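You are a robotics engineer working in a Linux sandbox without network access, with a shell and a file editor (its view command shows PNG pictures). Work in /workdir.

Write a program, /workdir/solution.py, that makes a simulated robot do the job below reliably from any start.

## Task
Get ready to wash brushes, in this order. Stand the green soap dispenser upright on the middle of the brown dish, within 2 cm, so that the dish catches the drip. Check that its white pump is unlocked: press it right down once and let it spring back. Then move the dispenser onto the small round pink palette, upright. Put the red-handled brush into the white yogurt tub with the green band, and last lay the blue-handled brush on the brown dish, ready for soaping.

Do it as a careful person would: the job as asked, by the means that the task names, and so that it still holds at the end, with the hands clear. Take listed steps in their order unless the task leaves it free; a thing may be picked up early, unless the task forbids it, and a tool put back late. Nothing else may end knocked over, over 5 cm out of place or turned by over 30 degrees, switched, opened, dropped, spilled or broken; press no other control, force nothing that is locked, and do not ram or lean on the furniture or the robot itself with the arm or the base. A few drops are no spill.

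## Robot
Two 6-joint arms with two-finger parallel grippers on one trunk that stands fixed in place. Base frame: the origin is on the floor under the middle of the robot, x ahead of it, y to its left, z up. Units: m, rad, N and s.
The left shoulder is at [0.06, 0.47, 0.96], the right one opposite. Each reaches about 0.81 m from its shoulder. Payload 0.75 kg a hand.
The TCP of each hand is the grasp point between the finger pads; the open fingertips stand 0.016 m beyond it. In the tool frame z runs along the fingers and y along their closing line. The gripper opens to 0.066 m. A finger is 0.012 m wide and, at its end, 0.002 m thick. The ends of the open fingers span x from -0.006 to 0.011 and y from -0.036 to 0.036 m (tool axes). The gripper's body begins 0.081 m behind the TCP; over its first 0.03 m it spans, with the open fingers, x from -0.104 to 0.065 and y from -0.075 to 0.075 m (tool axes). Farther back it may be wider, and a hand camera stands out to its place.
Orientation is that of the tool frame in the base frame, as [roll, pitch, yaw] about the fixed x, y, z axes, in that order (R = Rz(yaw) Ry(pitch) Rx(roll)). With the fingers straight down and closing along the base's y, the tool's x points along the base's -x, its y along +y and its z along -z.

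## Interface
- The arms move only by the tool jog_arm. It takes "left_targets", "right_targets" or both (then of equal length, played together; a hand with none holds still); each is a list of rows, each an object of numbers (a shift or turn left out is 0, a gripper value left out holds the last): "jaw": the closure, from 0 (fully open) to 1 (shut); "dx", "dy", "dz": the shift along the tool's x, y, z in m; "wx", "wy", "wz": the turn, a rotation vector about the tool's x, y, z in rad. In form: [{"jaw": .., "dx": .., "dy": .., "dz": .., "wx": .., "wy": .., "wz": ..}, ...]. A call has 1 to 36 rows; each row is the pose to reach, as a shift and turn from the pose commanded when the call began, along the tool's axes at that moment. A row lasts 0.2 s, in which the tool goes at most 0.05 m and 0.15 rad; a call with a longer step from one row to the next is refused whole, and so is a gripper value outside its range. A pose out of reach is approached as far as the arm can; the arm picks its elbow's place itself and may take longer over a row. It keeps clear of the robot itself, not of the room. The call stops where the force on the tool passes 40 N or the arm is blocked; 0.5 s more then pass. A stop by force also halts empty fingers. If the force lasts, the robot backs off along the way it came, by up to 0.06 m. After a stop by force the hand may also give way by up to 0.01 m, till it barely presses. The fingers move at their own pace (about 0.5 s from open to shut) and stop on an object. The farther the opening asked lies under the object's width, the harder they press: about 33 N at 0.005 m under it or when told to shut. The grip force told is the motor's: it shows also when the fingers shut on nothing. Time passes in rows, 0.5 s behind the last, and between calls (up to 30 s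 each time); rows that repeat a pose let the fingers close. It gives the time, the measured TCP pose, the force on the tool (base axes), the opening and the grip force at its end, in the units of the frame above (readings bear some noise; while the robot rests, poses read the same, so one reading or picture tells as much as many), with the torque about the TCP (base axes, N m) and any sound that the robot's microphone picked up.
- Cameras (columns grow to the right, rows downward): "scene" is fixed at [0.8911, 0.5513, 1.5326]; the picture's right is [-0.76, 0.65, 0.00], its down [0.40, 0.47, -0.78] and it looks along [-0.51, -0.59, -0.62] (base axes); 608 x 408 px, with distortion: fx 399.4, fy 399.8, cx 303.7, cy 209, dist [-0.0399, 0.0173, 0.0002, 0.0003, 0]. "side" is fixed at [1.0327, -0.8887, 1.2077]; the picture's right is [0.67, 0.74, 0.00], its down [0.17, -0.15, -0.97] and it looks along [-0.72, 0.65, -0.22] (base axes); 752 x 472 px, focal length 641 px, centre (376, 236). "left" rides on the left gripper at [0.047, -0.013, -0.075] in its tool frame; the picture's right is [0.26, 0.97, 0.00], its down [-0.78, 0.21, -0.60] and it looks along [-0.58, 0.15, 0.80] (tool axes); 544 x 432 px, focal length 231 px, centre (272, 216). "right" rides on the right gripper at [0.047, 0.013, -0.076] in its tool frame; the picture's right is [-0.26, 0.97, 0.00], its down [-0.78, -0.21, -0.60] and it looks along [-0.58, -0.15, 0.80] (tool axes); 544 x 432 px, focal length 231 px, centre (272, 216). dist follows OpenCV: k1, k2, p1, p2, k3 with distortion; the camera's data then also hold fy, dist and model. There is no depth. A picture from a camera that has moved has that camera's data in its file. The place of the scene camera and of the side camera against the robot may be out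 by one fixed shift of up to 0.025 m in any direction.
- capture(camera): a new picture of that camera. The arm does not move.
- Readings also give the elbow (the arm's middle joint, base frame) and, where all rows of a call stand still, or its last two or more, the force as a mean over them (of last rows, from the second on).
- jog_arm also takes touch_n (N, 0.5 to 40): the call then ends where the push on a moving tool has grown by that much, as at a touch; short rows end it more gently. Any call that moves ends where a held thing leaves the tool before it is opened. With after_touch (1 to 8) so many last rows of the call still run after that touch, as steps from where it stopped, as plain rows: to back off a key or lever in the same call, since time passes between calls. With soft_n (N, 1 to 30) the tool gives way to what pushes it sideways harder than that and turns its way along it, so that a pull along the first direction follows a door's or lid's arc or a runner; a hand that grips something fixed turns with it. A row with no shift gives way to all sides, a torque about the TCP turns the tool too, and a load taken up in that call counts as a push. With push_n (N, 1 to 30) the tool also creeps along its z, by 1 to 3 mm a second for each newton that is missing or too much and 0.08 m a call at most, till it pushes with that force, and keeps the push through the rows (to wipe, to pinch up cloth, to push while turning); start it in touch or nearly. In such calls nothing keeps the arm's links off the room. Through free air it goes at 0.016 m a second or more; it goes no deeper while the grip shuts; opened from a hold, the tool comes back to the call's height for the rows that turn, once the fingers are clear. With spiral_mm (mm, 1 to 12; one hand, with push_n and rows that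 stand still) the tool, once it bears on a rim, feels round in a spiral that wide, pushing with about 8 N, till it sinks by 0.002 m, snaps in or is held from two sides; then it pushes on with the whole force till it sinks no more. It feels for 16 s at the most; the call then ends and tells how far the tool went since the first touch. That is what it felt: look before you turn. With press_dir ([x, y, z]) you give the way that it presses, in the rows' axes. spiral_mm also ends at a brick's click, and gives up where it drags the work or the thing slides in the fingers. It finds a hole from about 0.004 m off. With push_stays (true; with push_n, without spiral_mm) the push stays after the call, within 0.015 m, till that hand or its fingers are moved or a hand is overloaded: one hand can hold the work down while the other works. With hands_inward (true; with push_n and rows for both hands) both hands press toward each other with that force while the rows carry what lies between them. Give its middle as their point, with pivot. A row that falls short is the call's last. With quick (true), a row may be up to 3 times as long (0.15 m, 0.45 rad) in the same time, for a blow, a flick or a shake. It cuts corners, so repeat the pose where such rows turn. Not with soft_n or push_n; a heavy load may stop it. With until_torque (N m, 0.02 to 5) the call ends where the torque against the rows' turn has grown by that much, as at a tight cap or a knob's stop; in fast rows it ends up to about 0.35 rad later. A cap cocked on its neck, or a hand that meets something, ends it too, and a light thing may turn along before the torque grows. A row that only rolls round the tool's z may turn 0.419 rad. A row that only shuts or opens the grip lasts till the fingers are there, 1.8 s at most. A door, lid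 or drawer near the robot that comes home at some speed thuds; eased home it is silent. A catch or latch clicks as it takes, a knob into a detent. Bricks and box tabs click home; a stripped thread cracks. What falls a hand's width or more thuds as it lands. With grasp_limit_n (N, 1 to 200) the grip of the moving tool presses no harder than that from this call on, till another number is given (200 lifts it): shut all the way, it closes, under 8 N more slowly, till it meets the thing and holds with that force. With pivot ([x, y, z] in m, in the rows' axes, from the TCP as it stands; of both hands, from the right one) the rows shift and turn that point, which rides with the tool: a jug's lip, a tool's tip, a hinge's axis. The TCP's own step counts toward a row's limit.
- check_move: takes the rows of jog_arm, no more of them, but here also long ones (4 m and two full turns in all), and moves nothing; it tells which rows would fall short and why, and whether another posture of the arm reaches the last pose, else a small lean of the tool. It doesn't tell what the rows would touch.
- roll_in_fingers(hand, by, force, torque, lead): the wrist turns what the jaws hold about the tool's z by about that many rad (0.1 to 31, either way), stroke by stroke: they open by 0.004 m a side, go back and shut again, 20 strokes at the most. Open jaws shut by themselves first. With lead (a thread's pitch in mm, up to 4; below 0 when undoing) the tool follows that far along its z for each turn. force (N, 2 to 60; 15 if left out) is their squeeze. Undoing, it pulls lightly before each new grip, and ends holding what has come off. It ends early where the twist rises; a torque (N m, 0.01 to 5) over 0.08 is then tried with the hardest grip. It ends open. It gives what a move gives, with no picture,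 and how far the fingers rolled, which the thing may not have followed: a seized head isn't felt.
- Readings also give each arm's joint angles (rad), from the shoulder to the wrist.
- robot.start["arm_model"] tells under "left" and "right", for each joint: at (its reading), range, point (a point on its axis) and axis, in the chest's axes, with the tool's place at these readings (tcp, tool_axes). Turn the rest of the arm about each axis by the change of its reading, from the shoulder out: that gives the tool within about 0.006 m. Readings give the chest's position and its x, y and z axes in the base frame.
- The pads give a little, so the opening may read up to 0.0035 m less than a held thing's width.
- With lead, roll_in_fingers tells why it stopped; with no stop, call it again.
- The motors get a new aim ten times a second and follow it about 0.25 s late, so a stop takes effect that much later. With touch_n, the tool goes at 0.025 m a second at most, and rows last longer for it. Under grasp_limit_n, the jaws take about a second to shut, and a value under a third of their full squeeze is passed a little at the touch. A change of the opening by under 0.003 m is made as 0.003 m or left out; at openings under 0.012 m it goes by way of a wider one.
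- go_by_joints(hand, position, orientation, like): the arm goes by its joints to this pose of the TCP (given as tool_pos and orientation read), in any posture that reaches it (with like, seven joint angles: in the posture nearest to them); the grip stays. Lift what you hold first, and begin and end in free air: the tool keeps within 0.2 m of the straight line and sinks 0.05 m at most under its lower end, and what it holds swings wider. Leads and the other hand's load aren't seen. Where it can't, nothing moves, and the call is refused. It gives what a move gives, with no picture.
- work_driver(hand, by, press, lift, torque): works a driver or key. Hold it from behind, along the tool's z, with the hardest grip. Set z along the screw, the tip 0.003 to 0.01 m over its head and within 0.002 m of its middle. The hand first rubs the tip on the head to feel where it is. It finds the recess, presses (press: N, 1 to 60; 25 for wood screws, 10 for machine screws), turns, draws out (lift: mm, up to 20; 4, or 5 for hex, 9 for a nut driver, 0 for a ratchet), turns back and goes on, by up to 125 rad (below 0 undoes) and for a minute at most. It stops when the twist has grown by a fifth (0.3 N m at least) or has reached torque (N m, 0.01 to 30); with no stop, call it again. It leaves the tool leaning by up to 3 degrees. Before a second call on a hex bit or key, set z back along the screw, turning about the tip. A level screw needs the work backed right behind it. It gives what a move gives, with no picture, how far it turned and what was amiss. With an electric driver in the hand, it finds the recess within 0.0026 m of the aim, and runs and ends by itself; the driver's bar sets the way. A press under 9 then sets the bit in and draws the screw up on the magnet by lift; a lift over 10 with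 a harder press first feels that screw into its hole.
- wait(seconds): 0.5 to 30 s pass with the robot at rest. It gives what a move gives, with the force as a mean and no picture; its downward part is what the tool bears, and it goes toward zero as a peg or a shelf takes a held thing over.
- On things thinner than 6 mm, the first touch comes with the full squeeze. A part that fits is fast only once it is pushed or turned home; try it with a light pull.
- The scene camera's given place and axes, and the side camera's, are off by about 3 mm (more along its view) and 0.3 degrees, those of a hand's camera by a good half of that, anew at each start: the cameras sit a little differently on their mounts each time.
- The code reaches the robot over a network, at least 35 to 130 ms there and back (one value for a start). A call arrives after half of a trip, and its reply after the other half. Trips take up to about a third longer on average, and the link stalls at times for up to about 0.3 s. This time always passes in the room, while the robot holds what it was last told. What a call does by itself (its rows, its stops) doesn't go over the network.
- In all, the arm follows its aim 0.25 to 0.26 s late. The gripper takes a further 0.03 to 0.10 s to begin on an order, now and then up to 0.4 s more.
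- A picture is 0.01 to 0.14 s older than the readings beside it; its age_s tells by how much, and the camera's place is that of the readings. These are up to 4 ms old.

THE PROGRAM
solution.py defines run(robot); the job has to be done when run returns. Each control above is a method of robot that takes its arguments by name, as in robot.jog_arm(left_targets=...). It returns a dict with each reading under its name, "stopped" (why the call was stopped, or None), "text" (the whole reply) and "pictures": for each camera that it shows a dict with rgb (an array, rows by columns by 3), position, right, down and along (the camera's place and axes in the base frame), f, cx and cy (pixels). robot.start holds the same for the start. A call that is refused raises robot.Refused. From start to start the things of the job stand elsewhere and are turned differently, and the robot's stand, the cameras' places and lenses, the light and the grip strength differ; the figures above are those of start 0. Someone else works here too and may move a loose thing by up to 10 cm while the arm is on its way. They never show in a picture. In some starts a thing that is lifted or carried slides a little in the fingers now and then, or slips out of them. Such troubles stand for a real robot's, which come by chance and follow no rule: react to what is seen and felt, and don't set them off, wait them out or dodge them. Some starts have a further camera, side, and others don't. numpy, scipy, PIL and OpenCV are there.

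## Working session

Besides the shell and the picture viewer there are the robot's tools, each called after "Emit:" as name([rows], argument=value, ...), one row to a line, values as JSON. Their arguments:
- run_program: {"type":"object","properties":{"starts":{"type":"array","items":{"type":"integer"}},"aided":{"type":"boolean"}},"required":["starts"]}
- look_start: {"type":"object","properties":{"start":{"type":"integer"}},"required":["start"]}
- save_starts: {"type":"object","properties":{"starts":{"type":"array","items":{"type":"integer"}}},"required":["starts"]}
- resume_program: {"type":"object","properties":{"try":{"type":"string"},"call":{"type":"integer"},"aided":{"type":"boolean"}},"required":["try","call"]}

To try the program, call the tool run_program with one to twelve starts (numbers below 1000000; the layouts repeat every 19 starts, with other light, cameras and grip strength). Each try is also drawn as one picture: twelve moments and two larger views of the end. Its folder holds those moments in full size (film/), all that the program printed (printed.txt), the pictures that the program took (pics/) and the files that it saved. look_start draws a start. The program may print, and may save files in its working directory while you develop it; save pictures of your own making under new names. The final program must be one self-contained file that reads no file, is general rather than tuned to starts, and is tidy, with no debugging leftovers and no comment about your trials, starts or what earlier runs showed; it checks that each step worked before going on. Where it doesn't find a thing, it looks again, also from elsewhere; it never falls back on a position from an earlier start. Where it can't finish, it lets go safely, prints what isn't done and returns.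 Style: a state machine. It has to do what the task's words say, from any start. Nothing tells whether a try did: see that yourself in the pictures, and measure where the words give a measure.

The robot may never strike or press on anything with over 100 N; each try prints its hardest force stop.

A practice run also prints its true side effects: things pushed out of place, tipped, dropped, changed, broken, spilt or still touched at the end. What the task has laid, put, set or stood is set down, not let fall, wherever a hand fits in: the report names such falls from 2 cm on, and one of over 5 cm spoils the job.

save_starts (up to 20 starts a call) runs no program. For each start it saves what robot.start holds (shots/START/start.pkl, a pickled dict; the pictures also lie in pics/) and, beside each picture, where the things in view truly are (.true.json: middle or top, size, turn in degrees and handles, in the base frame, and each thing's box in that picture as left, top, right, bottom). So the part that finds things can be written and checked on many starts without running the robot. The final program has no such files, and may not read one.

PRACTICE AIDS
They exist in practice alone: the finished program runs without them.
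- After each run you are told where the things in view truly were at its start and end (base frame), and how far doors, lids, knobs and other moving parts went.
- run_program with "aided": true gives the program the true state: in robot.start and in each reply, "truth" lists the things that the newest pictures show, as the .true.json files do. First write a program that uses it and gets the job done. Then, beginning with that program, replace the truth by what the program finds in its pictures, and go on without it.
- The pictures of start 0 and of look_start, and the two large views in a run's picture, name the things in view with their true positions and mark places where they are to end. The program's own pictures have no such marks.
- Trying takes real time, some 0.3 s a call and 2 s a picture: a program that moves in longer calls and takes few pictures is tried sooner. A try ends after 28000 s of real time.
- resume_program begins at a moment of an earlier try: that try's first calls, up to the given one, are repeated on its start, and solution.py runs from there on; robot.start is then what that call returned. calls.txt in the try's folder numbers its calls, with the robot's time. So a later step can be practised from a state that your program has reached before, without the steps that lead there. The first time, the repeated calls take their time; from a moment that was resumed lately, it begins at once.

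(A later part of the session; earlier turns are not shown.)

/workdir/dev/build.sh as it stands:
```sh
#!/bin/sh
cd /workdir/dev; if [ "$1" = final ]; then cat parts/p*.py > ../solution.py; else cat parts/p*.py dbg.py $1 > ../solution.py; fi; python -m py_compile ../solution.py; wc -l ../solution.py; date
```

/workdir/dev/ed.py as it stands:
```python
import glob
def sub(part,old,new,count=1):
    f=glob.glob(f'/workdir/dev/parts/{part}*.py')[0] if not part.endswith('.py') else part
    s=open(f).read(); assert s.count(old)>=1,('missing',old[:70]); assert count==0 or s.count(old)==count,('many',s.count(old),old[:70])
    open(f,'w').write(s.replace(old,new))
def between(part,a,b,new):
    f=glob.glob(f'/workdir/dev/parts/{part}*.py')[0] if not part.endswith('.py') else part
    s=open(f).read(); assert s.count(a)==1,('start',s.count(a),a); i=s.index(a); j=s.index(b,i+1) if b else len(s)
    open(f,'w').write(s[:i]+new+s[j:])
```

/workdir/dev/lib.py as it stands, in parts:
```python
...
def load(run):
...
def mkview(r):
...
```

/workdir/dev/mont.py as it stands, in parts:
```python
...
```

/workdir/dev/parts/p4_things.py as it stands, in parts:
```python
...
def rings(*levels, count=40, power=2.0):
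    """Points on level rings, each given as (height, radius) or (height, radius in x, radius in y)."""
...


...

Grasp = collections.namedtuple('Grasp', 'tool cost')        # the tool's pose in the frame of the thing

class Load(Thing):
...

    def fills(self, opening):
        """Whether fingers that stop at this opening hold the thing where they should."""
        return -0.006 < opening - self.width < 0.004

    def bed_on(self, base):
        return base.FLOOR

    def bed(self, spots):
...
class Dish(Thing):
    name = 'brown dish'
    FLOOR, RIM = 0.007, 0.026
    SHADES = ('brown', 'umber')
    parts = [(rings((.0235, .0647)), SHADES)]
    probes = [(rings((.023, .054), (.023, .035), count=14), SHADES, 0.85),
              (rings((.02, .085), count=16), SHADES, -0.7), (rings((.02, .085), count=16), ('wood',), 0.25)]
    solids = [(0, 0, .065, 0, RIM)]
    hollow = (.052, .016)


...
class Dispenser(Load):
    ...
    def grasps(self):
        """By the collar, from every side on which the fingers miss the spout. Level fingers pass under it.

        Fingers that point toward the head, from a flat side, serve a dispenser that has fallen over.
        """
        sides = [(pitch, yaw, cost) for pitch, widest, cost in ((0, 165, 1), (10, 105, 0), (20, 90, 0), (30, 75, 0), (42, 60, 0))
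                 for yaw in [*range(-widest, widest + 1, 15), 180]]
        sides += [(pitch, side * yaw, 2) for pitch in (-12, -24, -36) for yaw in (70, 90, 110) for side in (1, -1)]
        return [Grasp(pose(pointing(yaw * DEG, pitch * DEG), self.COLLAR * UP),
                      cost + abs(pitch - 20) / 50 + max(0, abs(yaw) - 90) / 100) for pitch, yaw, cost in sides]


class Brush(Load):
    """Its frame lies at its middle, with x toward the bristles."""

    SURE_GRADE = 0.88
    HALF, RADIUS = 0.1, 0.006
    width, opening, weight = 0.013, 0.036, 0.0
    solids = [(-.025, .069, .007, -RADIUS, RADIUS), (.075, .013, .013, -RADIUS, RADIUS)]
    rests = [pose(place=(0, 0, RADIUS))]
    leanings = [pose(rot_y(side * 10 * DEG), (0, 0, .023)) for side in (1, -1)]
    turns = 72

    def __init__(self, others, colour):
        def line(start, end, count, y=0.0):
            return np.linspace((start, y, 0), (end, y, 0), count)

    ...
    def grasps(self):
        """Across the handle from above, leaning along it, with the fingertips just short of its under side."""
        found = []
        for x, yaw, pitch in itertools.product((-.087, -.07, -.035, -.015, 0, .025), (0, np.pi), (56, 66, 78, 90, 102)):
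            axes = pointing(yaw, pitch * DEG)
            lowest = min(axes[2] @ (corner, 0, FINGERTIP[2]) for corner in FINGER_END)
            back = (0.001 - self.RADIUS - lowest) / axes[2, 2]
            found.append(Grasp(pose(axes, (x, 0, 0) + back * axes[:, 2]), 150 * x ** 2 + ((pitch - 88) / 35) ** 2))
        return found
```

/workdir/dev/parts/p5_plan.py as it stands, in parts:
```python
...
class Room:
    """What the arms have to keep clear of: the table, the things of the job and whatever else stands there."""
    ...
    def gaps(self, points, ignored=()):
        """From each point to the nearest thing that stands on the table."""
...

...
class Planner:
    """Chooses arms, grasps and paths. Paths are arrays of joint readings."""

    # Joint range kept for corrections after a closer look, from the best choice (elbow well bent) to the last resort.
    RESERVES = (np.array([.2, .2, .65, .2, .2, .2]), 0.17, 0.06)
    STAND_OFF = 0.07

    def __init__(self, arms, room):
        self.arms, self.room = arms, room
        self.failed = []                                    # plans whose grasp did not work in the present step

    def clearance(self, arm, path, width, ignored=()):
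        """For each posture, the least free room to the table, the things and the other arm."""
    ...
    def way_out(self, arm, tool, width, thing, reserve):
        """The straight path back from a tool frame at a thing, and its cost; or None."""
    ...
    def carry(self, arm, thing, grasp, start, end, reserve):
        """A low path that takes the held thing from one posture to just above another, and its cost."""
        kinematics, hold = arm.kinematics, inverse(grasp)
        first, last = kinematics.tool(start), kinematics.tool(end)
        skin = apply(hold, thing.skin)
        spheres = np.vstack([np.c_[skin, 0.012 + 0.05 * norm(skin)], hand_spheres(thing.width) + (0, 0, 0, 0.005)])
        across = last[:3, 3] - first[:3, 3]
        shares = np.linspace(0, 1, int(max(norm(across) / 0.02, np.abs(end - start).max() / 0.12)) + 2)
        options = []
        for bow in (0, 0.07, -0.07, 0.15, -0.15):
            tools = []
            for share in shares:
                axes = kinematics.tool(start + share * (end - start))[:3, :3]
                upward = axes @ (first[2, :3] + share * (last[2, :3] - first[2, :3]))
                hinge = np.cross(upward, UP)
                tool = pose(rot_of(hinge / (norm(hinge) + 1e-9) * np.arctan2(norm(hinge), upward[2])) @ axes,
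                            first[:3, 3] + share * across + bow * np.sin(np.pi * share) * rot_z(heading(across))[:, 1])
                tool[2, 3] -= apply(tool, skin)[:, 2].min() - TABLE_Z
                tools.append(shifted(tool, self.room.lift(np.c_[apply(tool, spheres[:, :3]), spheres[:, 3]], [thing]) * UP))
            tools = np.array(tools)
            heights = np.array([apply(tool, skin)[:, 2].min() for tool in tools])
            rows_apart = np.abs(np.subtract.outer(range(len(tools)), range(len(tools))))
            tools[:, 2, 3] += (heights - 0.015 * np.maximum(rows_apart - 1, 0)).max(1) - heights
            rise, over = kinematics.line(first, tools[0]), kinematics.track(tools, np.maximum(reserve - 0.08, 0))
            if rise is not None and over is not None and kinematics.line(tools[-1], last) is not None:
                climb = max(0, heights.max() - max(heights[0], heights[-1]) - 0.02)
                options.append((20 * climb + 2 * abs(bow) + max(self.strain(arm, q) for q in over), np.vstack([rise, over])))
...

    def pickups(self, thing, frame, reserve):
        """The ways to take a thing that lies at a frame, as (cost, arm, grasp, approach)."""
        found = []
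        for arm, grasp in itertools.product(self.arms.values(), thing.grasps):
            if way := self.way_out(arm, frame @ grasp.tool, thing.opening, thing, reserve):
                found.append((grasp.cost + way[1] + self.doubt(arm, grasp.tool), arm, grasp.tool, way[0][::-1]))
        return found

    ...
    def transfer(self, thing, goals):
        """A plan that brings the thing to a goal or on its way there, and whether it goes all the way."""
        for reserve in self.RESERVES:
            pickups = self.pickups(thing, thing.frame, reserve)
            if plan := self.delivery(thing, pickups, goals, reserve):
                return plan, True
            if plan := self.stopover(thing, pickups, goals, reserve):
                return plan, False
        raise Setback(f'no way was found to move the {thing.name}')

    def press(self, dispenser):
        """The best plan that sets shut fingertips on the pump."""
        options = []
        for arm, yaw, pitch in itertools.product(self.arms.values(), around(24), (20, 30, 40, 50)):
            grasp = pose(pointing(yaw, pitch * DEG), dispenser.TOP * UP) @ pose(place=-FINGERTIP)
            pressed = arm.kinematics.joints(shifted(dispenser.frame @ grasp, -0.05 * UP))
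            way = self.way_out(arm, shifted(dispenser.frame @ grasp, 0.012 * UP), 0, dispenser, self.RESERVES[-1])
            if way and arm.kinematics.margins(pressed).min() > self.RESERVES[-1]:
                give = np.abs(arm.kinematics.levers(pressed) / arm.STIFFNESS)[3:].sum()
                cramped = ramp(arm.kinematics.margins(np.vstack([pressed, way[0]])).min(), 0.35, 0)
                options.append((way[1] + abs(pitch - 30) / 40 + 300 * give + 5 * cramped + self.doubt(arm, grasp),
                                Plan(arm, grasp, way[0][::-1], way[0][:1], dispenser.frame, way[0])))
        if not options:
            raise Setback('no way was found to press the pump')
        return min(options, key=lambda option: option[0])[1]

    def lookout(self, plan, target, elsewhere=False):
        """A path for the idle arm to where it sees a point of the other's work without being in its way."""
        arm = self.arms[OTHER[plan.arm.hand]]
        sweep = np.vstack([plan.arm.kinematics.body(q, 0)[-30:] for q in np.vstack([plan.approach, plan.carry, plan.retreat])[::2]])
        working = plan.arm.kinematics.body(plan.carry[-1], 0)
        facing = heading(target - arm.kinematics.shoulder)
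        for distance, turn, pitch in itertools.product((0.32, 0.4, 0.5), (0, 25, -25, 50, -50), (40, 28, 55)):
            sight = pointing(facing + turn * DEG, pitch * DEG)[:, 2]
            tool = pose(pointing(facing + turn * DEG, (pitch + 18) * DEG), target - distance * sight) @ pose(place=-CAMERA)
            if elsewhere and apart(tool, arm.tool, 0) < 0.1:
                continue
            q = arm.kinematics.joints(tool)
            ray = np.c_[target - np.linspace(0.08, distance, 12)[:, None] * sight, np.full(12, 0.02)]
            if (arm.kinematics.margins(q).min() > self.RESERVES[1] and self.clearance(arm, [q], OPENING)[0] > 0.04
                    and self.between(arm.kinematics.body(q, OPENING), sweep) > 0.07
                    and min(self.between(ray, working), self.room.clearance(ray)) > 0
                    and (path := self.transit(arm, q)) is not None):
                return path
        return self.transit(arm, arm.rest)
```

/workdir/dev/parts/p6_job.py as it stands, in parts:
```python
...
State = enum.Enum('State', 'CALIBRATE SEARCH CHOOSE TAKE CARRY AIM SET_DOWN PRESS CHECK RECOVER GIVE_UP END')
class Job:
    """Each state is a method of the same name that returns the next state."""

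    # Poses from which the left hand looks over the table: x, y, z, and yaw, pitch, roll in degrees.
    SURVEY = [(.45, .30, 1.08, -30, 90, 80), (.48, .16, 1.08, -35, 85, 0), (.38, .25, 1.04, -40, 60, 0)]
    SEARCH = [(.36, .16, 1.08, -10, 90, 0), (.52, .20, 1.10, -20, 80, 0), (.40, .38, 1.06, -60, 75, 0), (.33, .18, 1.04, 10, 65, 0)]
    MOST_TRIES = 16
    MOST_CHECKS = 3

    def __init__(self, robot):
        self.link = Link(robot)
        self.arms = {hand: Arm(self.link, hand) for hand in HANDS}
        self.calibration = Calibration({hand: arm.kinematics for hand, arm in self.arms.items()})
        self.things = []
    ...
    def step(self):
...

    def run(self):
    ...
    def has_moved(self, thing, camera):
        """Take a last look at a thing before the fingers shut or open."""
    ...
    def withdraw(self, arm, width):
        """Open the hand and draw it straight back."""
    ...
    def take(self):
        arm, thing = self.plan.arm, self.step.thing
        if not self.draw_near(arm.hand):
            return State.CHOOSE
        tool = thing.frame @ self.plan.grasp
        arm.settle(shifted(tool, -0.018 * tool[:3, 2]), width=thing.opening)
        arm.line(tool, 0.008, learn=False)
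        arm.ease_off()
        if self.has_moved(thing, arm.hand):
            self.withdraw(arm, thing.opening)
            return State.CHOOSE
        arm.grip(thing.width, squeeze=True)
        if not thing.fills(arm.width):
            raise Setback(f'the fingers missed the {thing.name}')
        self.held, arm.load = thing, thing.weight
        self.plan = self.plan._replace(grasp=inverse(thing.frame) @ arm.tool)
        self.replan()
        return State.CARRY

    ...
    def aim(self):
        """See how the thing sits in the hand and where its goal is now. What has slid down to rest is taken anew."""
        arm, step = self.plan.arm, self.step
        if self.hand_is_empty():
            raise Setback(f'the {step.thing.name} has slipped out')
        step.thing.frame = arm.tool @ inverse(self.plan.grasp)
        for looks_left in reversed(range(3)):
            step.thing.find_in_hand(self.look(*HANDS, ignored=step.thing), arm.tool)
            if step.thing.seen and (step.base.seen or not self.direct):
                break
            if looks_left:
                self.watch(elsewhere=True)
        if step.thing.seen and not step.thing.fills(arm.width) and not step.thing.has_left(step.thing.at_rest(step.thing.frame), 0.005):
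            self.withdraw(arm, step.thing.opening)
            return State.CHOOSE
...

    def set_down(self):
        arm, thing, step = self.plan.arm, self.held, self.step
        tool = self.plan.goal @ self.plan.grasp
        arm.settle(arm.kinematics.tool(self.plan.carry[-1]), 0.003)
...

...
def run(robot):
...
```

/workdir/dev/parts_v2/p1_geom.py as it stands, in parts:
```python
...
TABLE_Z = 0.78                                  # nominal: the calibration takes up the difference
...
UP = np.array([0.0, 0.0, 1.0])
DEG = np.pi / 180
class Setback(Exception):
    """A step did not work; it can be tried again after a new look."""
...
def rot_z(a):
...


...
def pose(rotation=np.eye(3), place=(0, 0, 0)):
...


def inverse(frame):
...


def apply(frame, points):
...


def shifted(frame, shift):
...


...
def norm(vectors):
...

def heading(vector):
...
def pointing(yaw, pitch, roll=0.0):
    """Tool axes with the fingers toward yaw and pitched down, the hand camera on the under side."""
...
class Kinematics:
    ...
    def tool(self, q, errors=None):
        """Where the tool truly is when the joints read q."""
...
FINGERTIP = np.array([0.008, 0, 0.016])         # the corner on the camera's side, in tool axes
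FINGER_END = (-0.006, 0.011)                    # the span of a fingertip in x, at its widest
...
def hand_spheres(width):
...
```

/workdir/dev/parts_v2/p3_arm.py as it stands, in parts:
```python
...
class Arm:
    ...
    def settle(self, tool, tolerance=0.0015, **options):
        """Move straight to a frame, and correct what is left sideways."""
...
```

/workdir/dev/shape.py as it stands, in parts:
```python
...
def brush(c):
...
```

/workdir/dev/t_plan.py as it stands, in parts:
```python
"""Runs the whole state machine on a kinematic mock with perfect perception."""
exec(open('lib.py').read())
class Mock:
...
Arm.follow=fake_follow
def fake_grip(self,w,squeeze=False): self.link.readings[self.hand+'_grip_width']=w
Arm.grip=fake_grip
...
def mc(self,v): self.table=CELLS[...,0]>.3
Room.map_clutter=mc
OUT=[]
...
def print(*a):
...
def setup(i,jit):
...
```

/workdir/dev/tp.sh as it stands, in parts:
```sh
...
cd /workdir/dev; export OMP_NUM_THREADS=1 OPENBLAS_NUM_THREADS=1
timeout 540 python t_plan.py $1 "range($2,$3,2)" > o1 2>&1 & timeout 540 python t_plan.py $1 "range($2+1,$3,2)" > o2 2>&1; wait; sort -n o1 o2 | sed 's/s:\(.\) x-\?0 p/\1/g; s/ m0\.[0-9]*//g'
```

View /workdir/view/a.png

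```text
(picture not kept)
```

```bash
cd /workdir/dev; awk '($1>=105 && $1<=140)' ../runs/013_start17/notes.txt | grep -v "find \(soap\|blue\|yog\|brown\|pink\)\|move r" | cut -c1-150 | head -42; echo; awk '($1>=179 && $1<=232)' ../runs/013_start17/notes.txt | grep -v "find \(soap\|red\|yog\|brown\|pink\)\|move r\|STATE" | cut -c1-150 | head -50; grep -B2 -A2 TEXT ../runs/013_start15/notes.txt | cut -c1-170
```

```text
105 PRINT Setback: TEST drop at 0.115.
105 STATE RECOVER t=171 cpu=39 wall=255
106     grip l 0.0361 0.1 (563.6 230.7 955.7) [-0.37  0.59  1.28 -0.26  0.77 -0.08]
107     move l (534.1 252.9 1014.9) miss (0.5 0.5 -0.3 -1.6 -3.3 5.4) F [16.1, -5.6, 0.6] load 0.0 w 0.0361
107 STATE SEARCH t=176 cpu=39 wall=261
109     move l (362.2 159.0 1079.8) miss (2.2 -1.0 -0.2 -2.2 -6.9 2.2) F [-13.2, 12.2, -10.9] load 0.0 w 0.0661
110     TRUE wash brush [0.553, 0.24, 0.804] -147.0 168 [0.778, 0.83] None
112   find red brush 0.88  (555.4 237.1 786.0) yaw -148 tilt 0.0 err (2.4 -2.9 -18.0) tyaw -147.0 ttilt 168
112 STATE CHOOSE t=182 cpu=40 wall=271
112   plan left grasp (34.7 -0.0 14.4) [-0.56  0.   -0.83] goal (420.0 80.0 786.0) [-0.66  0.92  1.29  0.67  0.91 -1.68] [-0.56  0.8   1.53 -0.96  0.6
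112 STATE TAKE t=182 cpu=47 wall=278
114     move l (492.1 197.6 859.8) miss (-0.5 -0.7 1.3 -6.2 1.6 0.8) F [2.3, -3.2, 4.7] load 0.0 w 0.0661
116   find red brush 0.99  (560.2 243.5 803.7) yaw -147 tilt 11.4 err (7.2 3.5 -0.3) tyaw -147.0 ttilt 168
116 STATE CHOOSE t=196 cpu=48 wall=295
116   plan left grasp (31.3 -0.0 14.1) [-0.41  0.   -0.91] goal (420.0 80.0 786.0) [-0.65  0.91  1.28  0.69  0.93 -1.7 ] [-0.62  0.81  1.44 -0.61  0.7
116 STATE TAKE t=196 cpu=55 wall=302
118     move l (497.6 203.7 867.2) miss (-0.4 0.3 -1.2 -3.4 4.7 4.7) F [-0.1, 1.6, -8.4] load 0.0 w 0.0661
120   find red brush 0.98  (560.3 242.5 803.7) yaw -147 tilt 11.8 err (7.3 2.5 -0.3) tyaw -147.0 ttilt 168
121     move l (524.0 218.1 826.1) miss (0.8 -0.7 0.4 -3.9 -3.3 0.3) F [-12.9, 8.9, 4.8] load 0.0 w 0.0361
122     move l (530.7 224.0 810.5) miss (-1.4 -0.4 -0.6 -4.0 -0.9 -5.8) F [-11.9, 8.6, 4.8] load 0.0 w 0.0361
124   find red brush 0.00 UNSEEN (560.3 242.5 803.7) yaw -147 tilt 11.8 err (7.3 2.5 -0.3) tyaw -147.0 ttilt 168
125     grip l 0.0126 23.5 (532.5 223.7 810.1) [-0.65  0.91  1.29  0.7   0.92 -1.72]
125 STATE CARRY
127     move l (418.8 112.5 811.0) miss (-0.5 1.0 -0.9 5.2 -2.4 -6.3) F [-12.5, 8.6, 1.1] load 0.0 w 0.0126
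127 STATE AIM t=222 cpu=55 wall=334
128     TRUE wash brush [0.415, 0.084, 0.799] 90.0 179 [0.791, 0.806] None
130   find red brush 0.80  (418.2 80.0 798.8) yaw 89 tilt 0.2 err (3.2 -4.0 -0.2) tyaw 90.0 ttilt 179
130   in hand moved (-1.1 -1.0 1.0 -3.3 0.4 -4.5)
130 STATE SET_DOWN t=222 cpu=56 wall=337
131     move l (420.5 111.7 811.2) miss (0.2 -0.9 0.3 -2.7 1.9 3.2) F [-10.2, 7.3, 3.3] load 0.0 w 0.0126
132     move l (421.0 111.8 809.6) miss (0.7 -0.7 1.5 -3.4 -0.5 -0.9) F [2.4, -2.9, 4.8] load 0.0 w 0.0126
133     move l (420.5 112.7 799.7) miss (0.2 0.1 1.6 -2.9 1.0 0.2) F [-5.3, 3.6, 8.4] load 0.0 w 0.0126
134     move l (421.1 112.2 799.3) miss (0.8 -0.3 2.2 -3.0 -3.4 -0.9) F [3.6, -0.6, 8.8] load 0.0 w 0.0126
135     grip l 0.0336 0.2 (417.3 111.4 799.7) [-0.62  0.81  1.44 -0.61  0.74  1.33]
136     move l (418.1 138.8 863.5) miss (0.4 -0.8 -0.2 3.6 -5.2 1.5) F [12.9, -9.7, -4.8] load 0.0 w 0.0358
137     TRUE wash brush [0.418, 0.084, 0.786] 91.0 180 [0.78, 0.792] None
139   find red brush 0.00 UNSEEN (420.0 80.0 786.0) yaw 90 tilt 0.0 err (2.0 -4.0 0.0) tyaw 91.0 ttilt 180
139   find red brush 1.08  (421.3 83.6 786.0) yaw 90 tilt 0.0 err (3.3 -0.4 0.0) tyaw 91.0 ttilt 180
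139 STATE CHOOSE t=232 cpu=58 wall=353
139   plan left grasp (-67.3 -0.0 12.9) [-0.21  0.   -0.98] goal (629.9 179.0 879.1) [-0.82  1.08  0.86 -0.24  1.08  0.83] [-0.66  1.03  1.33  2.4   1
139 STATE TAKE t=232 cpu=63 wall=359

179 PRINT Setback: TEST drop at 0.040.
180     grip l 0.0361 0.1 (492.6 67.2 848.5) [-0.69  0.89  1.1  -0.22  0.78  0.36]
181     move l (475.9 89.3 912.4) miss (0.3 -0.9 0.0 0.8 -6.6 3.0) F [14.7, -13.4, -2.9] load 0.0 w 0.0361
182     move l (361.8 158.8 1081.0) miss (1.8 -1.2 1.0 0.3 -7.3 0.8) F [0.8, 0.9, -8.6] load 0.0 w 0.0661
184     TRUE glaze brush [0.533, 0.005, 0.811] -55.0 1 [0.803, 0.82] None
186   find blue brush 1.10  (536.7 5.5 812.0) yaw -55 tilt 0.0 err (3.7 0.5 1.0) tyaw -55.0 ttilt 1
186   plan left grasp (-93.3 0.0 14.1) [ 0.41  0.   -0.91] goal (570.1 -10.3 811.0) [-0.67  0.88  1.2  -0.26  0.7   0.43] [-0.74  0.98  1.01 -0.05  0.
188     move l (466.8 105.8 889.7) miss (-0.4 0.4 -0.4 0.3 3.1 -1.6) F [1.5, -1.9, 5.7] load 0.0 w 0.0661
190   find blue brush 1.07  (532.9 9.7 816.1) yaw -55 tilt 2.7 err (-0.1 4.7 5.1) tyaw -55.0 ttilt 1
191     move l (475.9 92.1 849.2) miss (0.2 1.5 -2.1 4.8 6.1 1.0) F [-15.2, 11.7, 0.1] load 0.0 w 0.0361
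192     move l (477.8 86.6 832.7) miss (-1.9 1.2 -1.8 1.7 5.2 4.7) F [-11.3, 10.6, 2.7] load 0.0 w 0.0361
194   find blue brush 0.99  (531.9 9.7 815.3) yaw -55 tilt 2.6 err (-1.1 4.7 4.3) tyaw -55.0 ttilt 1
195     grip l 0.0 20.8 (478.9 85.0 833.2) [-0.68  0.86  1.19 -0.21  0.76  0.37]
195 PRINT Setback: the fingers missed the blue brush.
196     grip l 0.0361 0.1 (479.0 84.5 833.4) [-0.68  0.87  1.18 -0.21  0.77  0.37]
197     move l (463.3 104.9 899.9) miss (-0.6 -0.1 1.3 -1.2 -6.8 2.9) F [15.1, -11.9, -3.6] load 0.0 w 0.0361
198     move l (359.9 160.0 1080.8) miss (-0.1 0.0 0.8 -1.8 -7.1 2.4) F [-0.2, 0.4, -8.9] load 0.0 w 0.0661
200     TRUE glaze brush [0.524, 0.001, 0.813] -61.0 63 [0.791, 0.835] None
202   find blue brush 1.00  (529.1 1.8 811.1) yaw -60 tilt 2.3 err (5.1 0.8 -1.9) tyaw -61.0 ttilt 63
202   plan left grasp (-93.3 0.0 14.1) [ 0.41  0.   -0.91] goal (570.3 -10.1 811.0) [-0.65  0.87  1.24 -0.37  0.65  0.62] [-0.71  0.98  1.01 -0.12  0.
204     move l (467.5 109.5 884.8) miss (0.1 -0.8 0.7 4.7 3.3 -2.1) F [2.2, -2.4, 6.0] load 0.0 w 0.0661
206   find blue brush 0.89  (524.6 6.5 815.2) yaw -61 tilt 1.2 err (0.6 5.5 2.2) tyaw -61.0 ttilt 63
207     move l (475.5 94.6 845.8) miss (0.1 0.1 0.8 -3.7 -2.9 5.1) F [-13.1, 10.3, 2.7] load 0.0 w 0.0361
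208     move l (479.5 86.4 829.4) miss (0.2 -1.7 0.8 -3.0 -6.0 3.2) F [-12.9, 10.6, 2.4] load 0.0 w 0.0361
210   find blue brush 0.87  (524.7 5.5 815.3) yaw -61 tilt 2.2 err (0.7 4.5 2.3) tyaw -61.0 ttilt 63
211     grip l 0.0 20.4 (480.4 85.5 829.8) [-0.66  0.85  1.24 -0.31  0.68  0.58]
211 PRINT Setback: the fingers missed the blue brush.
212     grip l 0.0358 0.0 (480.5 85.4 829.7) [-0.66  0.85  1.24 -0.31  0.68  0.58]
213     move l (464.1 110.4 890.3) miss (-0.8 0.0 -2.9 2.8 -4.3 -3.7) F [13.7, -11.5, -3.8] load 0.0 w 0.0358
214     move l (360.9 161.4 1079.3) miss (0.9 1.4 -0.7 1.1 -5.4 0.1) F [0.2, 0.1, -7.2] load 0.0 w 0.0658
216     TRUE glaze brush [0.527, 0.003, 0.812] -64.0 2 [0.803, 0.82] None
218   find blue brush 1.07  (532.0 2.9 810.3) yaw -64 tilt 1.4 err (5.0 -0.1 -1.7) tyaw -64.0 ttilt 2
218   plan left grasp (-93.3 0.0 14.1) [ 0.41  0.   -0.91] goal (569.8 -10.9 811.0) [-0.62  0.91  1.15 -0.4   0.77  0.71] [-0.69  0.98  1.   -0.17  0.
220     move l (480.8 114.1 886.9) miss (-0.3 0.3 -1.0 2.2 7.2 1.3) F [2.3, -2.9, 6.4] load 0.0 w 0.0658
222   find blue brush 1.12  (530.8 2.7 811.4) yaw -64 tilt 1.4 err (3.8 -0.3 -0.6) tyaw -64.0 ttilt 2
223     move l (489.5 95.0 844.9) miss (1.7 1.7 2.0 -1.9 -4.8 0.3) F [-14.9, 10.5, 2.2] load 0.0 w 0.0358
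224     move l (488.2 93.2 845.1) miss (0.3 -0.1 2.2 1.5 0.7 2.4) F [-15.2, 11.3, 0.7] load 0.0 w 0.0358
225     move l (491.1 85.5 828.0) miss (0.4 -1.1 1.5 -0.3 0.3 1.7) F [-13.0, 10.0, 4.5] load 0.0 w 0.0358
227   find blue brush 1.06  (529.6 4.0 812.8) yaw -64 tilt 3.4 err (2.6 1.0 0.8) tyaw -64.0 ttilt 2
228     grip l 0.0126 24.2 (491.7 84.1 828.3) [-0.63  0.91  1.13 -0.38  0.79  0.69]
229     move l (510.3 57.5 850.8) miss (-0.9 0.7 0.0 0.2 0.8 -4.3) F [-16.6, 14.9, 0.6] load 0.0 w 0.0126
230     TRUE glaze brush [0.565, -0.012, 0.835] -50.0 1 [0.829, 0.841] None
232   find blue brush 1.03  (569.5 -11.8 835.2) yaw -50 tilt 0.6 err (4.5 0.2 0.2) tyaw -50.0 ttilt 1
232   in hand moved (0.4 -0.6 0.3 -5.9 -8.6 -4.1)
9     move l (480.6 160.6 1081.5) miss (0.6 0.6 1.4 -3.0 -5.6 3.3) F [-22.6, 17.0, -14.2] load 0.0 w 0.066
10     move r (480.7 -158.4 1080.4) miss (0.7 1.6 0.4 3.8 -4.4 1.9) F [4.0, 3.1, 6.2] load 0.0 w 0.066
13    TEXT stops so far: 1, the hardest at 40 N
13    TEXT stopped in row 3 (right hand): the force on the tool passed its limit at 40 N (the readings are from after the stop); the commanded pose is now the measured on
15    TEXT stops so far: 2, the hardest at 40 N
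15    TEXT stopped in row 3 (right hand): the force on the tool passed its limit at 40 N (the readings are from after the stop); the commanded pose is now the measured on
17     move r (379.4 -250.1 1037.9) miss (-0.6 -0.1 -2.1 -6.3 8.8 -1.9) F [13.5, 8.7, 5.5] load 0.0 w 0.066
18     move l (378.3 251.1 1043.6) miss (-1.7 1.1 3.6 -4.2 -6.8 -4.2) F [12.3, -8.5, 4.3] load 0.0 w 0.066
```

```bash
cd /workdir/dev; cat > x.py <<'E'
from ed import *
sub('p4',"""    name = 'brown dish'
""","""    name = 'brown dish'
    SURE_GRADE = 0.9
""")
between('p4',"    def fills(self","    def bed_on",'''    def width_at(self, point):
        return self.width

    def fills(self, arm):
        """Whether the fingers have stopped at the width that the thing has where they are."""
        return -0.006 < arm.width - self.width_at(apply(inverse(self.frame), arm.tool[:3, 3])) < 0.004

''')
sub('p4',"""    def bed_on(self, base):
        return base.RIM
""","""    def width_at(self, point):
        return 0.023 if point[0] > 0.042 else self.width

    def bed_on(self, base):
        return base.RIM
""")
between('p4','        """Across the handle from above',None,'''        """Across the handle or, at need, the ferrule: from above, leaning along the brush.

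        The fingertips end just short of its under side, or beyond it where there is room.
        """
        found = []
        for x, yaw, pitch, depth in itertools.product((-.087, -.07, -.035, -.015, 0, .025, .061), (0, np.pi),
                                                      (46, 56, 66, 78, 90, 102), (0.005, 0.012)):
            axes = pointing(yaw, pitch * DEG)
            lowest = min(axes[2] @ (corner, 0, FINGERTIP[2]) for corner in FINGER_END)
            cost = 150 * x ** 2 + ((pitch - 88) / 35) ** 2 + 3 * (x > 0.042) + 3 * (pitch < 50) - 100 * depth
            found.append(Grasp(pose(axes, (x, 0, 0) - (depth + lowest) / axes[2, 2] * axes[:, 2]), cost))
        return found


''')
sub('p6',"thing.fills(arm.width):","thing.fills(arm):")
sub('p6',"step.thing.fills(arm.width)","step.thing.fills(arm)")
sub('p6',"(.48, .16, 1.08, -35, 85, 0)","(.47, .18, 1.07, -35, 80, 0)")
sub('p6',"(.52, .20, 1.10, -20, 80, 0)","(.50, .23, 1.07, -20, 75, 0)")
sub('p6',"""        tool = thing.frame @ self.plan.grasp
        arm.settle(shifted(tool, -0.018""","""        tool = off_table(thing.frame @ self.plan.grasp, thing.opening)
        arm.settle(shifted(tool, -0.018""")
sub('p6',"""        if self.has_moved(thing, arm.hand):
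            self.withdraw(arm, thing.opening)
            return State.CHOOSE
""","""        if self.has_moved(thing, arm.hand):
            raise Setback(f'the {thing.name} has moved')
""")
sub('p6',"tool = self.plan.goal @ self.plan.grasp","tool = off_table(self.plan.goal @ self.plan.grasp, thing.opening)")
s=open('parts/p1_geom.py').read().rstrip('\n')+'''


def off_table(tool, width):
    """A tool frame, raised if its fingertips would bear on the table."""
    lowest = apply(tool, hand_spheres(width)[:, :3])[:, 2].min()
    return shifted(tool, max(0, TABLE_Z + 0.0005 - lowest) * UP)


'''
open('parts/p1_geom.py','w').write(s)
sub('t_plan.py',"def fake_grip(self,w,squeeze=False): self.link.readings[self.hand+'_grip_width']=w","def fake_grip(self,w,squeeze=False): t=J.step.thing if squeeze else 0; self.link.readings[self.hand+'_grip_width']=t.width_at(apply(inverse(t.frame),self.tool[:3,3])) if squeeze else w")
sub('t_plan.py',"Room.map_clutter=mc","Room.map_clutter=mc; Room.carve=lambda *a:0")
E
python x.py; cat tp.sh; ./tp.sh 0 0 20
```

```text
#!/bin/sh
cd /workdir/dev; export OMP_NUM_THREADS=1 OPENBLAS_NUM_THREADS=1
timeout 540 python t_plan.py $1 "range($2,$3,2)" > o1 2>&1 & timeout 540 python t_plan.py $1 "range($2+1,$3,2)" > o2 2>&1; wait; sort -n o1 o2 | sed 's/s:\(.\) x-\?0 p/\1/g; s/ m0\.[0-9]*//g'
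0 16s R20>20 h47 | P:R p20 | R20>20 h47 | r:L x58 p78>78 h40 | r:L x-73 p78>30 h150 | b:L x71 p56>56 h64
1 9s R10>10 h47 | P:R p20 | R10>10 h46 | r:L x-73 p78>30 h151 | nolook | b:R x-92 p56>56 h162
2 3s R20>20 h46 | P:R p30 | R20>20 h48 | r:L x-70 p90>0 h151 | b:R x-93 p66>66 h49
3 12s R20>20 h46 | P:R p30 | R20>20 h47 | r:L x-67 p78>-11 h151 | b:L x-101 p46>46 h52
4 11s R10>10 h47 | P:R p30 | R20>20 h47 | r:L x25 p90>90 h34 | r:L x-67 p78>-11 h152 | b:L x-93 p66>66 h51
5 8s R10>10 h46 | P:L p30 | L10>10 h48 | r:L x-70 p90>19 h149 | b:L x3 p78>78 h11 | b:L x67 p66>66 h88
6 8s R20>20 h48 | P:R p30 | R20>20 h47 | r:L x-67 p78>-11 h151 | nolook | b:L x-97 p56>56 h52
7 7s R20>20 h47 | P:L p30 | R10>10 h47 | r:L x-70 p90>27 h150 | b:L x-93 p66>66 h52
8 4s R20>20 h47 | P:L p30 | R20>20 h47 | r:L x-73 p78>11 h152 | b:L x-18 p78>78 h48
9 5s R20>20 h48 | P:R p30 | R20>20 h48 | r:L x-73 p78>11 h151 | b:L x-90 p78>78 h50
10 15s R10>10 h48 | P:L p20 | L20>20 h47 | r:L x25 p90>90 h12 | r:L x-67 p78>-11 h150 | b:L x-93 p66>66 h52
11 8s R10>10 h47 | P:R p30 | R20>20 h48 | nolook | r:L x-35 p90>15 h147 | b:R x-90 p78>78 h49
12 35s R20>20 h47 | P:R p30 | R20>20 h48 | r:L x30 p56>56 h13 | r:L x-67 p78>-11 h151 | b:R x-90 p78>78 h52
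13 8s R20>20 h47 | P:R p20 | R20>20 h47 | r:L x-92 p56>50 h151 | nolook | b:L x-18 p78>78 h12 | b:L x-97 p56>56 h52
14 6s L10>10 h45 | P:L p30 | L20>20 h48 | r:L x-73 p78>30 h153 | b:L x-90 p78>78 h50
15 8s R20>20 h47 | P:R p30 | R20>20 h47 | r:L x-70 p90>0 h152 | b:L x6 p66>66 h47
16 3s R20>20 h47 | P:R p30 | R20>20 h48 | r:L x-73 p78>30 h152 | b:L x6 p66>66 h47
17 6s R20>20 h46 | P:R p30 | R20>20 h47 | nolook | r:L x-73 p78>11 h150 | b:L x-76 p66>66 h51
18 6s R20>20 h47 | P:R p30 | R20>20 h47 | r:L x-75 p56>13 h152 | b:L x-93 p66>66 h51
19 15s R20>20 h47 | P:R p20 | R20>20 h47 | r:L x58 p78>78 h40 | r:L x-73 p78>30 h150 | b:L x71 p56>56 h64
```

```bash
cd /workdir/dev; cat > x.py <<'E'
from ed import *
sub('p4',"Grasp = collections.namedtuple('Grasp', 'tool cost')        # the tool's pose in the frame of the thing",
"# The tool's pose in the frame of the thing. A makeshift grasp is used only where no other will do.\nGrasp = collections.namedtuple('Grasp', 'tool cost makeshift')")
sub('p4',"(pitch, side * yaw, 2) for","(pitch, side * yaw, 1) for")
sub('p4',"abs(yaw) - 90) / 100) for pitch","abs(yaw) - 90) / 100, pitch < 0) for pitch")
sub('p4',"""            cost = 150 * x ** 2 + ((pitch - 88) / 35) ** 2 + 3 * (x > 0.042) + 3 * (pitch < 50) - 100 * depth
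            found.append(Grasp(pose(axes, (x, 0, 0) - (depth + lowest) / axes[2, 2] * axes[:, 2]), cost))
""","""            found.append(Grasp(pose(axes, (x, 0, 0) - (depth + lowest) / axes[2, 2] * axes[:, 2]),
                               150 * x ** 2 + ((pitch - 88) / 35) ** 2 - 100 * depth, x > self.FERRULE or pitch < 50))
""")
sub('p4',"return 0.023 if point[0] > 0.042 else self.width","return self.FERRULE_WIDTH if point[0] > self.FERRULE else self.width")
sub('p4',"""    HALF, RADIUS = 0.1, 0.006
""","""    HALF, RADIUS = 0.1, 0.006
    FERRULE, FERRULE_WIDTH = 0.042, 0.023           # from this x on, the fingers meet the ferrule
""")
sub('p5',"def pickups(self, thing, frame, reserve):","def pickups(self, thing, frame, reserve, makeshift=False):")
sub('p5',"""            if way := self.way_out(arm, frame @ grasp.tool, thing.opening, thing, reserve):
""","""            if grasp.makeshift <= makeshift and (way := self.way_out(arm, frame @ grasp.tool, thing.opening, thing, reserve)):
""")
sub('p5',"""        for reserve in self.RESERVES:
            pickups = self.pickups(thing, thing.frame, reserve)
""","""        for reserve, makeshift in ((self.AMPLE, False), (self.FAIR, False), (self.FAIR, True), (self.SCANT, True)):
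            pickups = self.pickups(thing, thing.frame, reserve, makeshift)
""")
sub('p5',"    RESERVES = (np.array([.2, .2, .65, .2, .2, .2]), 0.17, 0.06)","    AMPLE, FAIR, SCANT = np.array([.2, .2, .65, .2, .2, .2]), 0.17, 0.06")
sub('p5',"self.RESERVES[-1]","self.SCANT",0); sub('p5',"self.RESERVES[1]","self.FAIR",0)
E
python x.py; grep -n RESERVES parts/*; cat > t_adj.py <<'E'
"""Brush lying against the tub or the dish, with the real clutter map."""
import sys; A=sys.argv; __name__='x'
exec(open('lib.py').read()); MC,CV=Room.map_clutter,Room.carve
exec(open('t_plan.py').read().replace("exec(open('lib.py').read())",""))
for i in eval(A[1]):
    fs=sorted(glob.glob(f'data/*_start{i%40}.pkl'))
    if not fs: continue
    J=setup(i,0); rng=np.random.default_rng(i); d,tub,dish,pal,red,blue=J.things
    D=pickle.load(open(fs[-1],'rb')); Room.carve=CV; MC(J.room,[mkview(r) for l in D['looks'][:4] for r in l['views']]); Room.carve=Room.map_clutter=lambda *a:0
    d.frame=pose(d.frame[:3,:3],pal.place+.012*UP); a0=heading(red.place-tub.place)
    for _ in range(100):
        a=a0+rng.normal()*.7; F=pose(rot_z(a+rng.choice([-1,1])*np.pi/2),tub.place+rng.uniform(.054,.07)*rot_z(a)[:,0]+rng.normal()*.02*rot_z(a)[:,1])@red.rests[0]
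        if J.room.gaps(apply(F,red.skin),[red,tub]).min()>.002: break
    red.frame=F; OUT.clear(); t0=time.time(); J.MOST_TRIES=4; J.to_do=J.to_do[3:4]; J.lasting=[]; J.run()
    builtins.print(i,F[:2,3].round(2),'%.0f'%(heading(F[:,0])/DEG),'%.0fs'%(time.time()-t0),' | '.join(dict.fromkeys(OUT))[:130],flush=True)
E
export OMP_NUM_THREADS=1; (timeout 560 python t_adj.py "range(0,19)" > o1 2>&1 & timeout 560 python t_adj.py "range(40,59)" > o2 2>&1; wait); cat o1 o2
```

```text
0 [0.52 0.23] -114 27s r:L x71 p56>56 h151 m0.11 | r:L x-84 p78>15 h150 m0.42
1 [0.56 0.24] -99 1s Setback: no way was found to move the red brush. | Not done: put the red brush into the tub.
2 [0.57 0.07] 115 41s r:L x66 p56>56 h147 m0.36 | r:R x-93 p66>4 h151 m0.27
3 [0.59 0.12] -107 0s Setback: no way was found to move the red brush. | Not done: put the red brush into the tub.
4 [0.54 0.2 ] -164 5s r:L x66 p56>56 h152 m0.29 | r:L x-67 p78>-11 h151 m0.36
5 [0.57 0.26] 23 8s r:L x-75 p56>30 h152 m0.58
6 [0.6  0.12] -46 15s r:L x-75 p56>13 h151 m0.21 | nolook
7 [0.55 0.24] -105 1s Setback: no way was found to move the red brush. | Not done: put the red brush into the tub.
8 [0.66 0.25] 158 0s Setback: no way was found to move the red brush. | Not done: put the red brush into the tub.
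9 [0.59 0.18] -169 11s r:L x66 p56>56 h152 m0.21 | r:L x-67 p78>-11 h151 m0.36
10 [0.54 0.24] 71 3s r:L x-90 p78>39 h151 m0.23
11 [0.56 0.19] -118 312s Setback: no way was found to move the red brush. | Not done: put the red brush into the tub.
12 [0.53 0.12] -111 29s r:R x75 p46>46 h153 m0.19 | r:R x31 p66>66 h13 m0.38 | r:L x-73 p78>-15 h152 m0.47
13 [0.59 0.17] -18 1s r:L x-97 p56>7 h166 m0.11
14 [0.5 0.3] -67 2s r:L x-73 p78>30 h152 m0.59 | nolook
15 [0.65 0.13] 10 19s r:L x-80 p56>56 h168 m0.25 | r:L x-73 p78>11 h151 m0.45
16 [0.52 0.23] -132 9s r:L x66 p56>56 h152 m0.15 | r:L x-70 p90>27 h151 m0.56
17 [0.56 0.2 ] 107 1s Setback: no way was found to move the red brush. | Not done: put the red brush into the tub.
18 [0.62 0.22] 37 11s r:L x-92 p56>13 h189 m0.28
40 [0.51 0.18] -64 3s r:L x-92 p56>7 h151 m0.36 | nolook
41 [0.56 0.19] 115 32s r:L x68 p46>46 h149 m0.48 | r:L x-67 p78>-11 h152 m0.30 | nolook
42 [0.56 0.12] -125 134s r:R x75 p46>46 h148 m0.17 | r:L x-75 p56>13 h152 m0.45
43 [0.62 0.15] 45 0s Setback: no way was found to move the red brush. | Not done: put the red brush into the tub.
44 [0.5  0.16] 75 1s Setback: no way was found to move the red brush. | Not done: put the red brush into the tub.
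45 [0.54 0.25] -143 26s r:L x66 p56>56 h166 m0.33 | r:L x-67 p78>-11 h152 m0.31 | nolook
46 [0.58 0.17] 72 0s Setback: no way was found to move the red brush. | Not done: put the red brush into the tub.
47 [0.61 0.27] -161 24s r:L x75 p46>46 h152 m0.48 | r:L x-67 p78>-11 h152 m0.35 | nolook
48 [0.56 0.21] 58 4s r:L x-87 p90>27 h153 m0.25
49 [0.57 0.17] -114 1s Setback: no way was found to move the red brush. | Not done: put the red brush into the tub.
50 [0.53 0.25] -79 3s r:L x-76 p66>-3 h152 m0.40 | nolook
51 [0.57 0.21] -139 25s r:L x35 p56>56 h198 m0.30 | nolook | r:L x-73 p78>11 h151 m0.51
52 [0.55 0.17] 36 7s r:L x-92 p56>7 h153 m0.29
53 [0.51 0.24] -67 1s r:L x-75 p56>50 h153 m0.47
54 [0.52 0.28] 46 3s r:L x-75 p56>7 h151 m0.49
55 [0.6  0.02] -79 19s r:L x-97 p56>56 h145 m0.23 | r:L x-76 p66>4 h150 m0.38
56 [0.52 0.19] 87 1s Setback: no way was found to move the red brush. | Not done: put the red brush into the tub.
57 [0.55 0.19] -104 1s Setback: no way was found to move the red brush. | Not done: put the red brush into the tub.
58 [0.63 0.22] -149 1s Setback: no way was found to move the red brush. | Not done: put the red brush into the tub.
```

```bash
cd /workdir/dev; cat > x.py <<'E'
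from ed import *
sub('p5',"""        across = last[:3, 3] - first[:3, 3]
""","""
        def lift(tool):
            return self.room.lift(np.c_[apply(tool, spheres[:, :3]), spheres[:, 3]], [thing])

        # What lies against something tall is first drawn away from it.
        aside = min([np.zeros(3), *rings((0, 0.03), count=8)], key=lambda shift: lift(shifted(first, shift)) + 2 * norm(shift))
        origin = first[:3, 3] + aside
        across = last[:3, 3] - origin
""")
sub('p5',"first[:3, 3] + share * across","origin + share * across")
sub('p5',"tools.append(shifted(tool, self.room.lift(np.c_[apply(tool, spheres[:, :3]), spheres[:, 3]], [thing]) * UP))","tools.append(shifted(tool, lift(tool) * UP))")
E
python x.py; export OMP_NUM_THREADS=1; (timeout 560 python t_adj.py "[0,2,4,5,9,12,15,16]" > o1 2>&1 & timeout 560 python t_adj.py "[41,45,47,51,55]" > o2 2>&1; wait); cat o1 o2; ./tp.sh 0 0 20
```

```text
0 [0.52 0.23] -114 30s r:L x71 p56>56 h153 m0.23 | r:L x-84 p78>15 h150 m0.42
2 [0.57 0.07] 115 44s r:L x66 p56>56 h39 m0.33 | r:R x-93 p66>4 h151 m0.27
4 [0.54 0.2 ] -164 7s r:L x66 p56>56 h152 m0.34 | r:L x-67 p78>-11 h151 m0.36
5 [0.57 0.26] 23 10s r:L x-75 p56>30 h152 m0.58
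9 [0.59 0.18] -169 13s r:L x66 p56>56 h152 m0.25 | r:L x-67 p78>-11 h151 m0.36
12 [0.53 0.12] -111 31s r:R x75 p46>46 h15 m0.19 | r:R x31 p66>66 h13 m0.38 | r:L x-73 p78>-15 h152 m0.47
15 [0.65 0.13] 10 20s r:L x-80 p56>56 h153 m0.25 | r:L x-73 p78>11 h151 m0.45
16 [0.52 0.23] -132 9s r:L x66 p56>56 h152 m0.15 | r:L x-70 p90>27 h151 m0.56
41 [0.56 0.19] 115 36s r:L x68 p46>46 h15 m0.47 | r:L x-67 p78>-11 h152 m0.30 | nolook
45 [0.54 0.25] -143 30s r:L x66 p56>56 h149 m0.46 | r:L x-67 p78>-11 h152 m0.31 | nolook
47 [0.61 0.27] -161 25s r:L x75 p46>46 h152 m0.48 | r:L x-67 p78>-11 h152 m0.35 | nolook
51 [0.57 0.21] -139 26s r:L x35 p56>56 h198 m0.30 | nolook | r:L x-73 p78>11 h151 m0.51
55 [0.6  0.02] -79 20s r:L x-97 p56>30 h153 m0.23
0 25s R20>20 h47 | P:R p20 | R20>20 h47 | r:L x28 p78>78 h31 | r:L x-84 p78>15 h150 | b:L x28 p78>78 h13 | b:R x35 p56>56 h49
1 8s R10>10 h47 | P:R p20 | R10>10 h46 | r:L x-73 p78>30 h151 | nolook | b:R x-92 p56>56 h162
2 3s R20>20 h46 | P:R p30 | R20>20 h48 | r:L x-70 p90>0 h151 | b:R x-93 p66>66 h49
3 23s R20>20 h46 | P:R p30 | R20>20 h47 | r:L x-67 p78>-11 h151 | b:L x-18 p78>78 h12 | b:R x35 p56>56 h101
4 10s R10>10 h47 | P:R p30 | R20>20 h47 | r:L x25 p90>90 h34 | r:L x-67 p78>-11 h152 | b:L x-93 p66>66 h51
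5 7s R10>10 h46 | P:L p30 | L10>10 h48 | r:L x-70 p90>19 h149 | b:L x3 p78>78 h11 | b:L x35 p56>56 h99
6 7s R20>20 h48 | P:R p30 | R20>20 h47 | r:L x-67 p78>-11 h151 | nolook | b:L x-97 p56>56 h52
7 7s R20>20 h47 | P:L p30 | R10>10 h47 | r:L x-70 p90>27 h150 | b:L x-93 p66>66 h52
8 4s R20>20 h47 | P:L p30 | R20>20 h47 | r:L x-73 p78>11 h152 | b:L x-18 p78>78 h48
9 5s R20>20 h48 | P:R p30 | R20>20 h48 | r:L x-73 p78>11 h151 | b:L x-90 p78>78 h50
10 15s R10>10 h48 | P:L p20 | L20>20 h47 | r:L x25 p90>90 h12 | r:L x-67 p78>-11 h150 | b:L x-93 p66>66 h52
11 7s R10>10 h47 | P:R p30 | R20>20 h48 | nolook | r:L x-35 p90>15 h147 | b:R x-90 p78>78 h49
12 30s R20>20 h47 | P:R p30 | R20>20 h48 | r:L x30 p56>56 h13 | r:L x-67 p78>-11 h151 | b:R x-90 p78>78 h52
13 8s R20>20 h47 | P:R p20 | R20>20 h47 | r:L x-92 p56>50 h151 | nolook | b:L x-3 p78>78 h15 | b:L x-97 p56>56 h68
14 6s L10>10 h45 | P:L p30 | L20>20 h48 | r:L x-73 p78>30 h153 | b:L x-90 p78>78 h50
15 8s R20>20 h47 | P:R p30 | R20>20 h47 | r:L x-70 p90>0 h152 | b:L x6 p66>66 h47
16 3s R20>20 h47 | P:R p30 | R20>20 h48 | r:L x-73 p78>30 h152 | b:L x6 p66>66 h47
17 5s R20>20 h46 | P:R p30 | R20>20 h47 | nolook | r:L x-73 p78>11 h150 | b:L x-76 p66>66 h51
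18 6s R20>20 h47 | P:R p30 | R20>20 h47 | r:L x-75 p56>13 h152 | b:L x-93 p66>66 h51
19 24s R20>20 h47 | P:R p20 | R20>20 h47 | r:L x28 p78>78 h31 | r:L x-84 p78>15 h150 | b:L x28 p78>78 h13 | b:R x35 p56>56 h49
```

```bash
cd /workdir/dev; ./build.sh
```

```text
1836 ../solution.py
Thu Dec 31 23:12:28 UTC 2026
```

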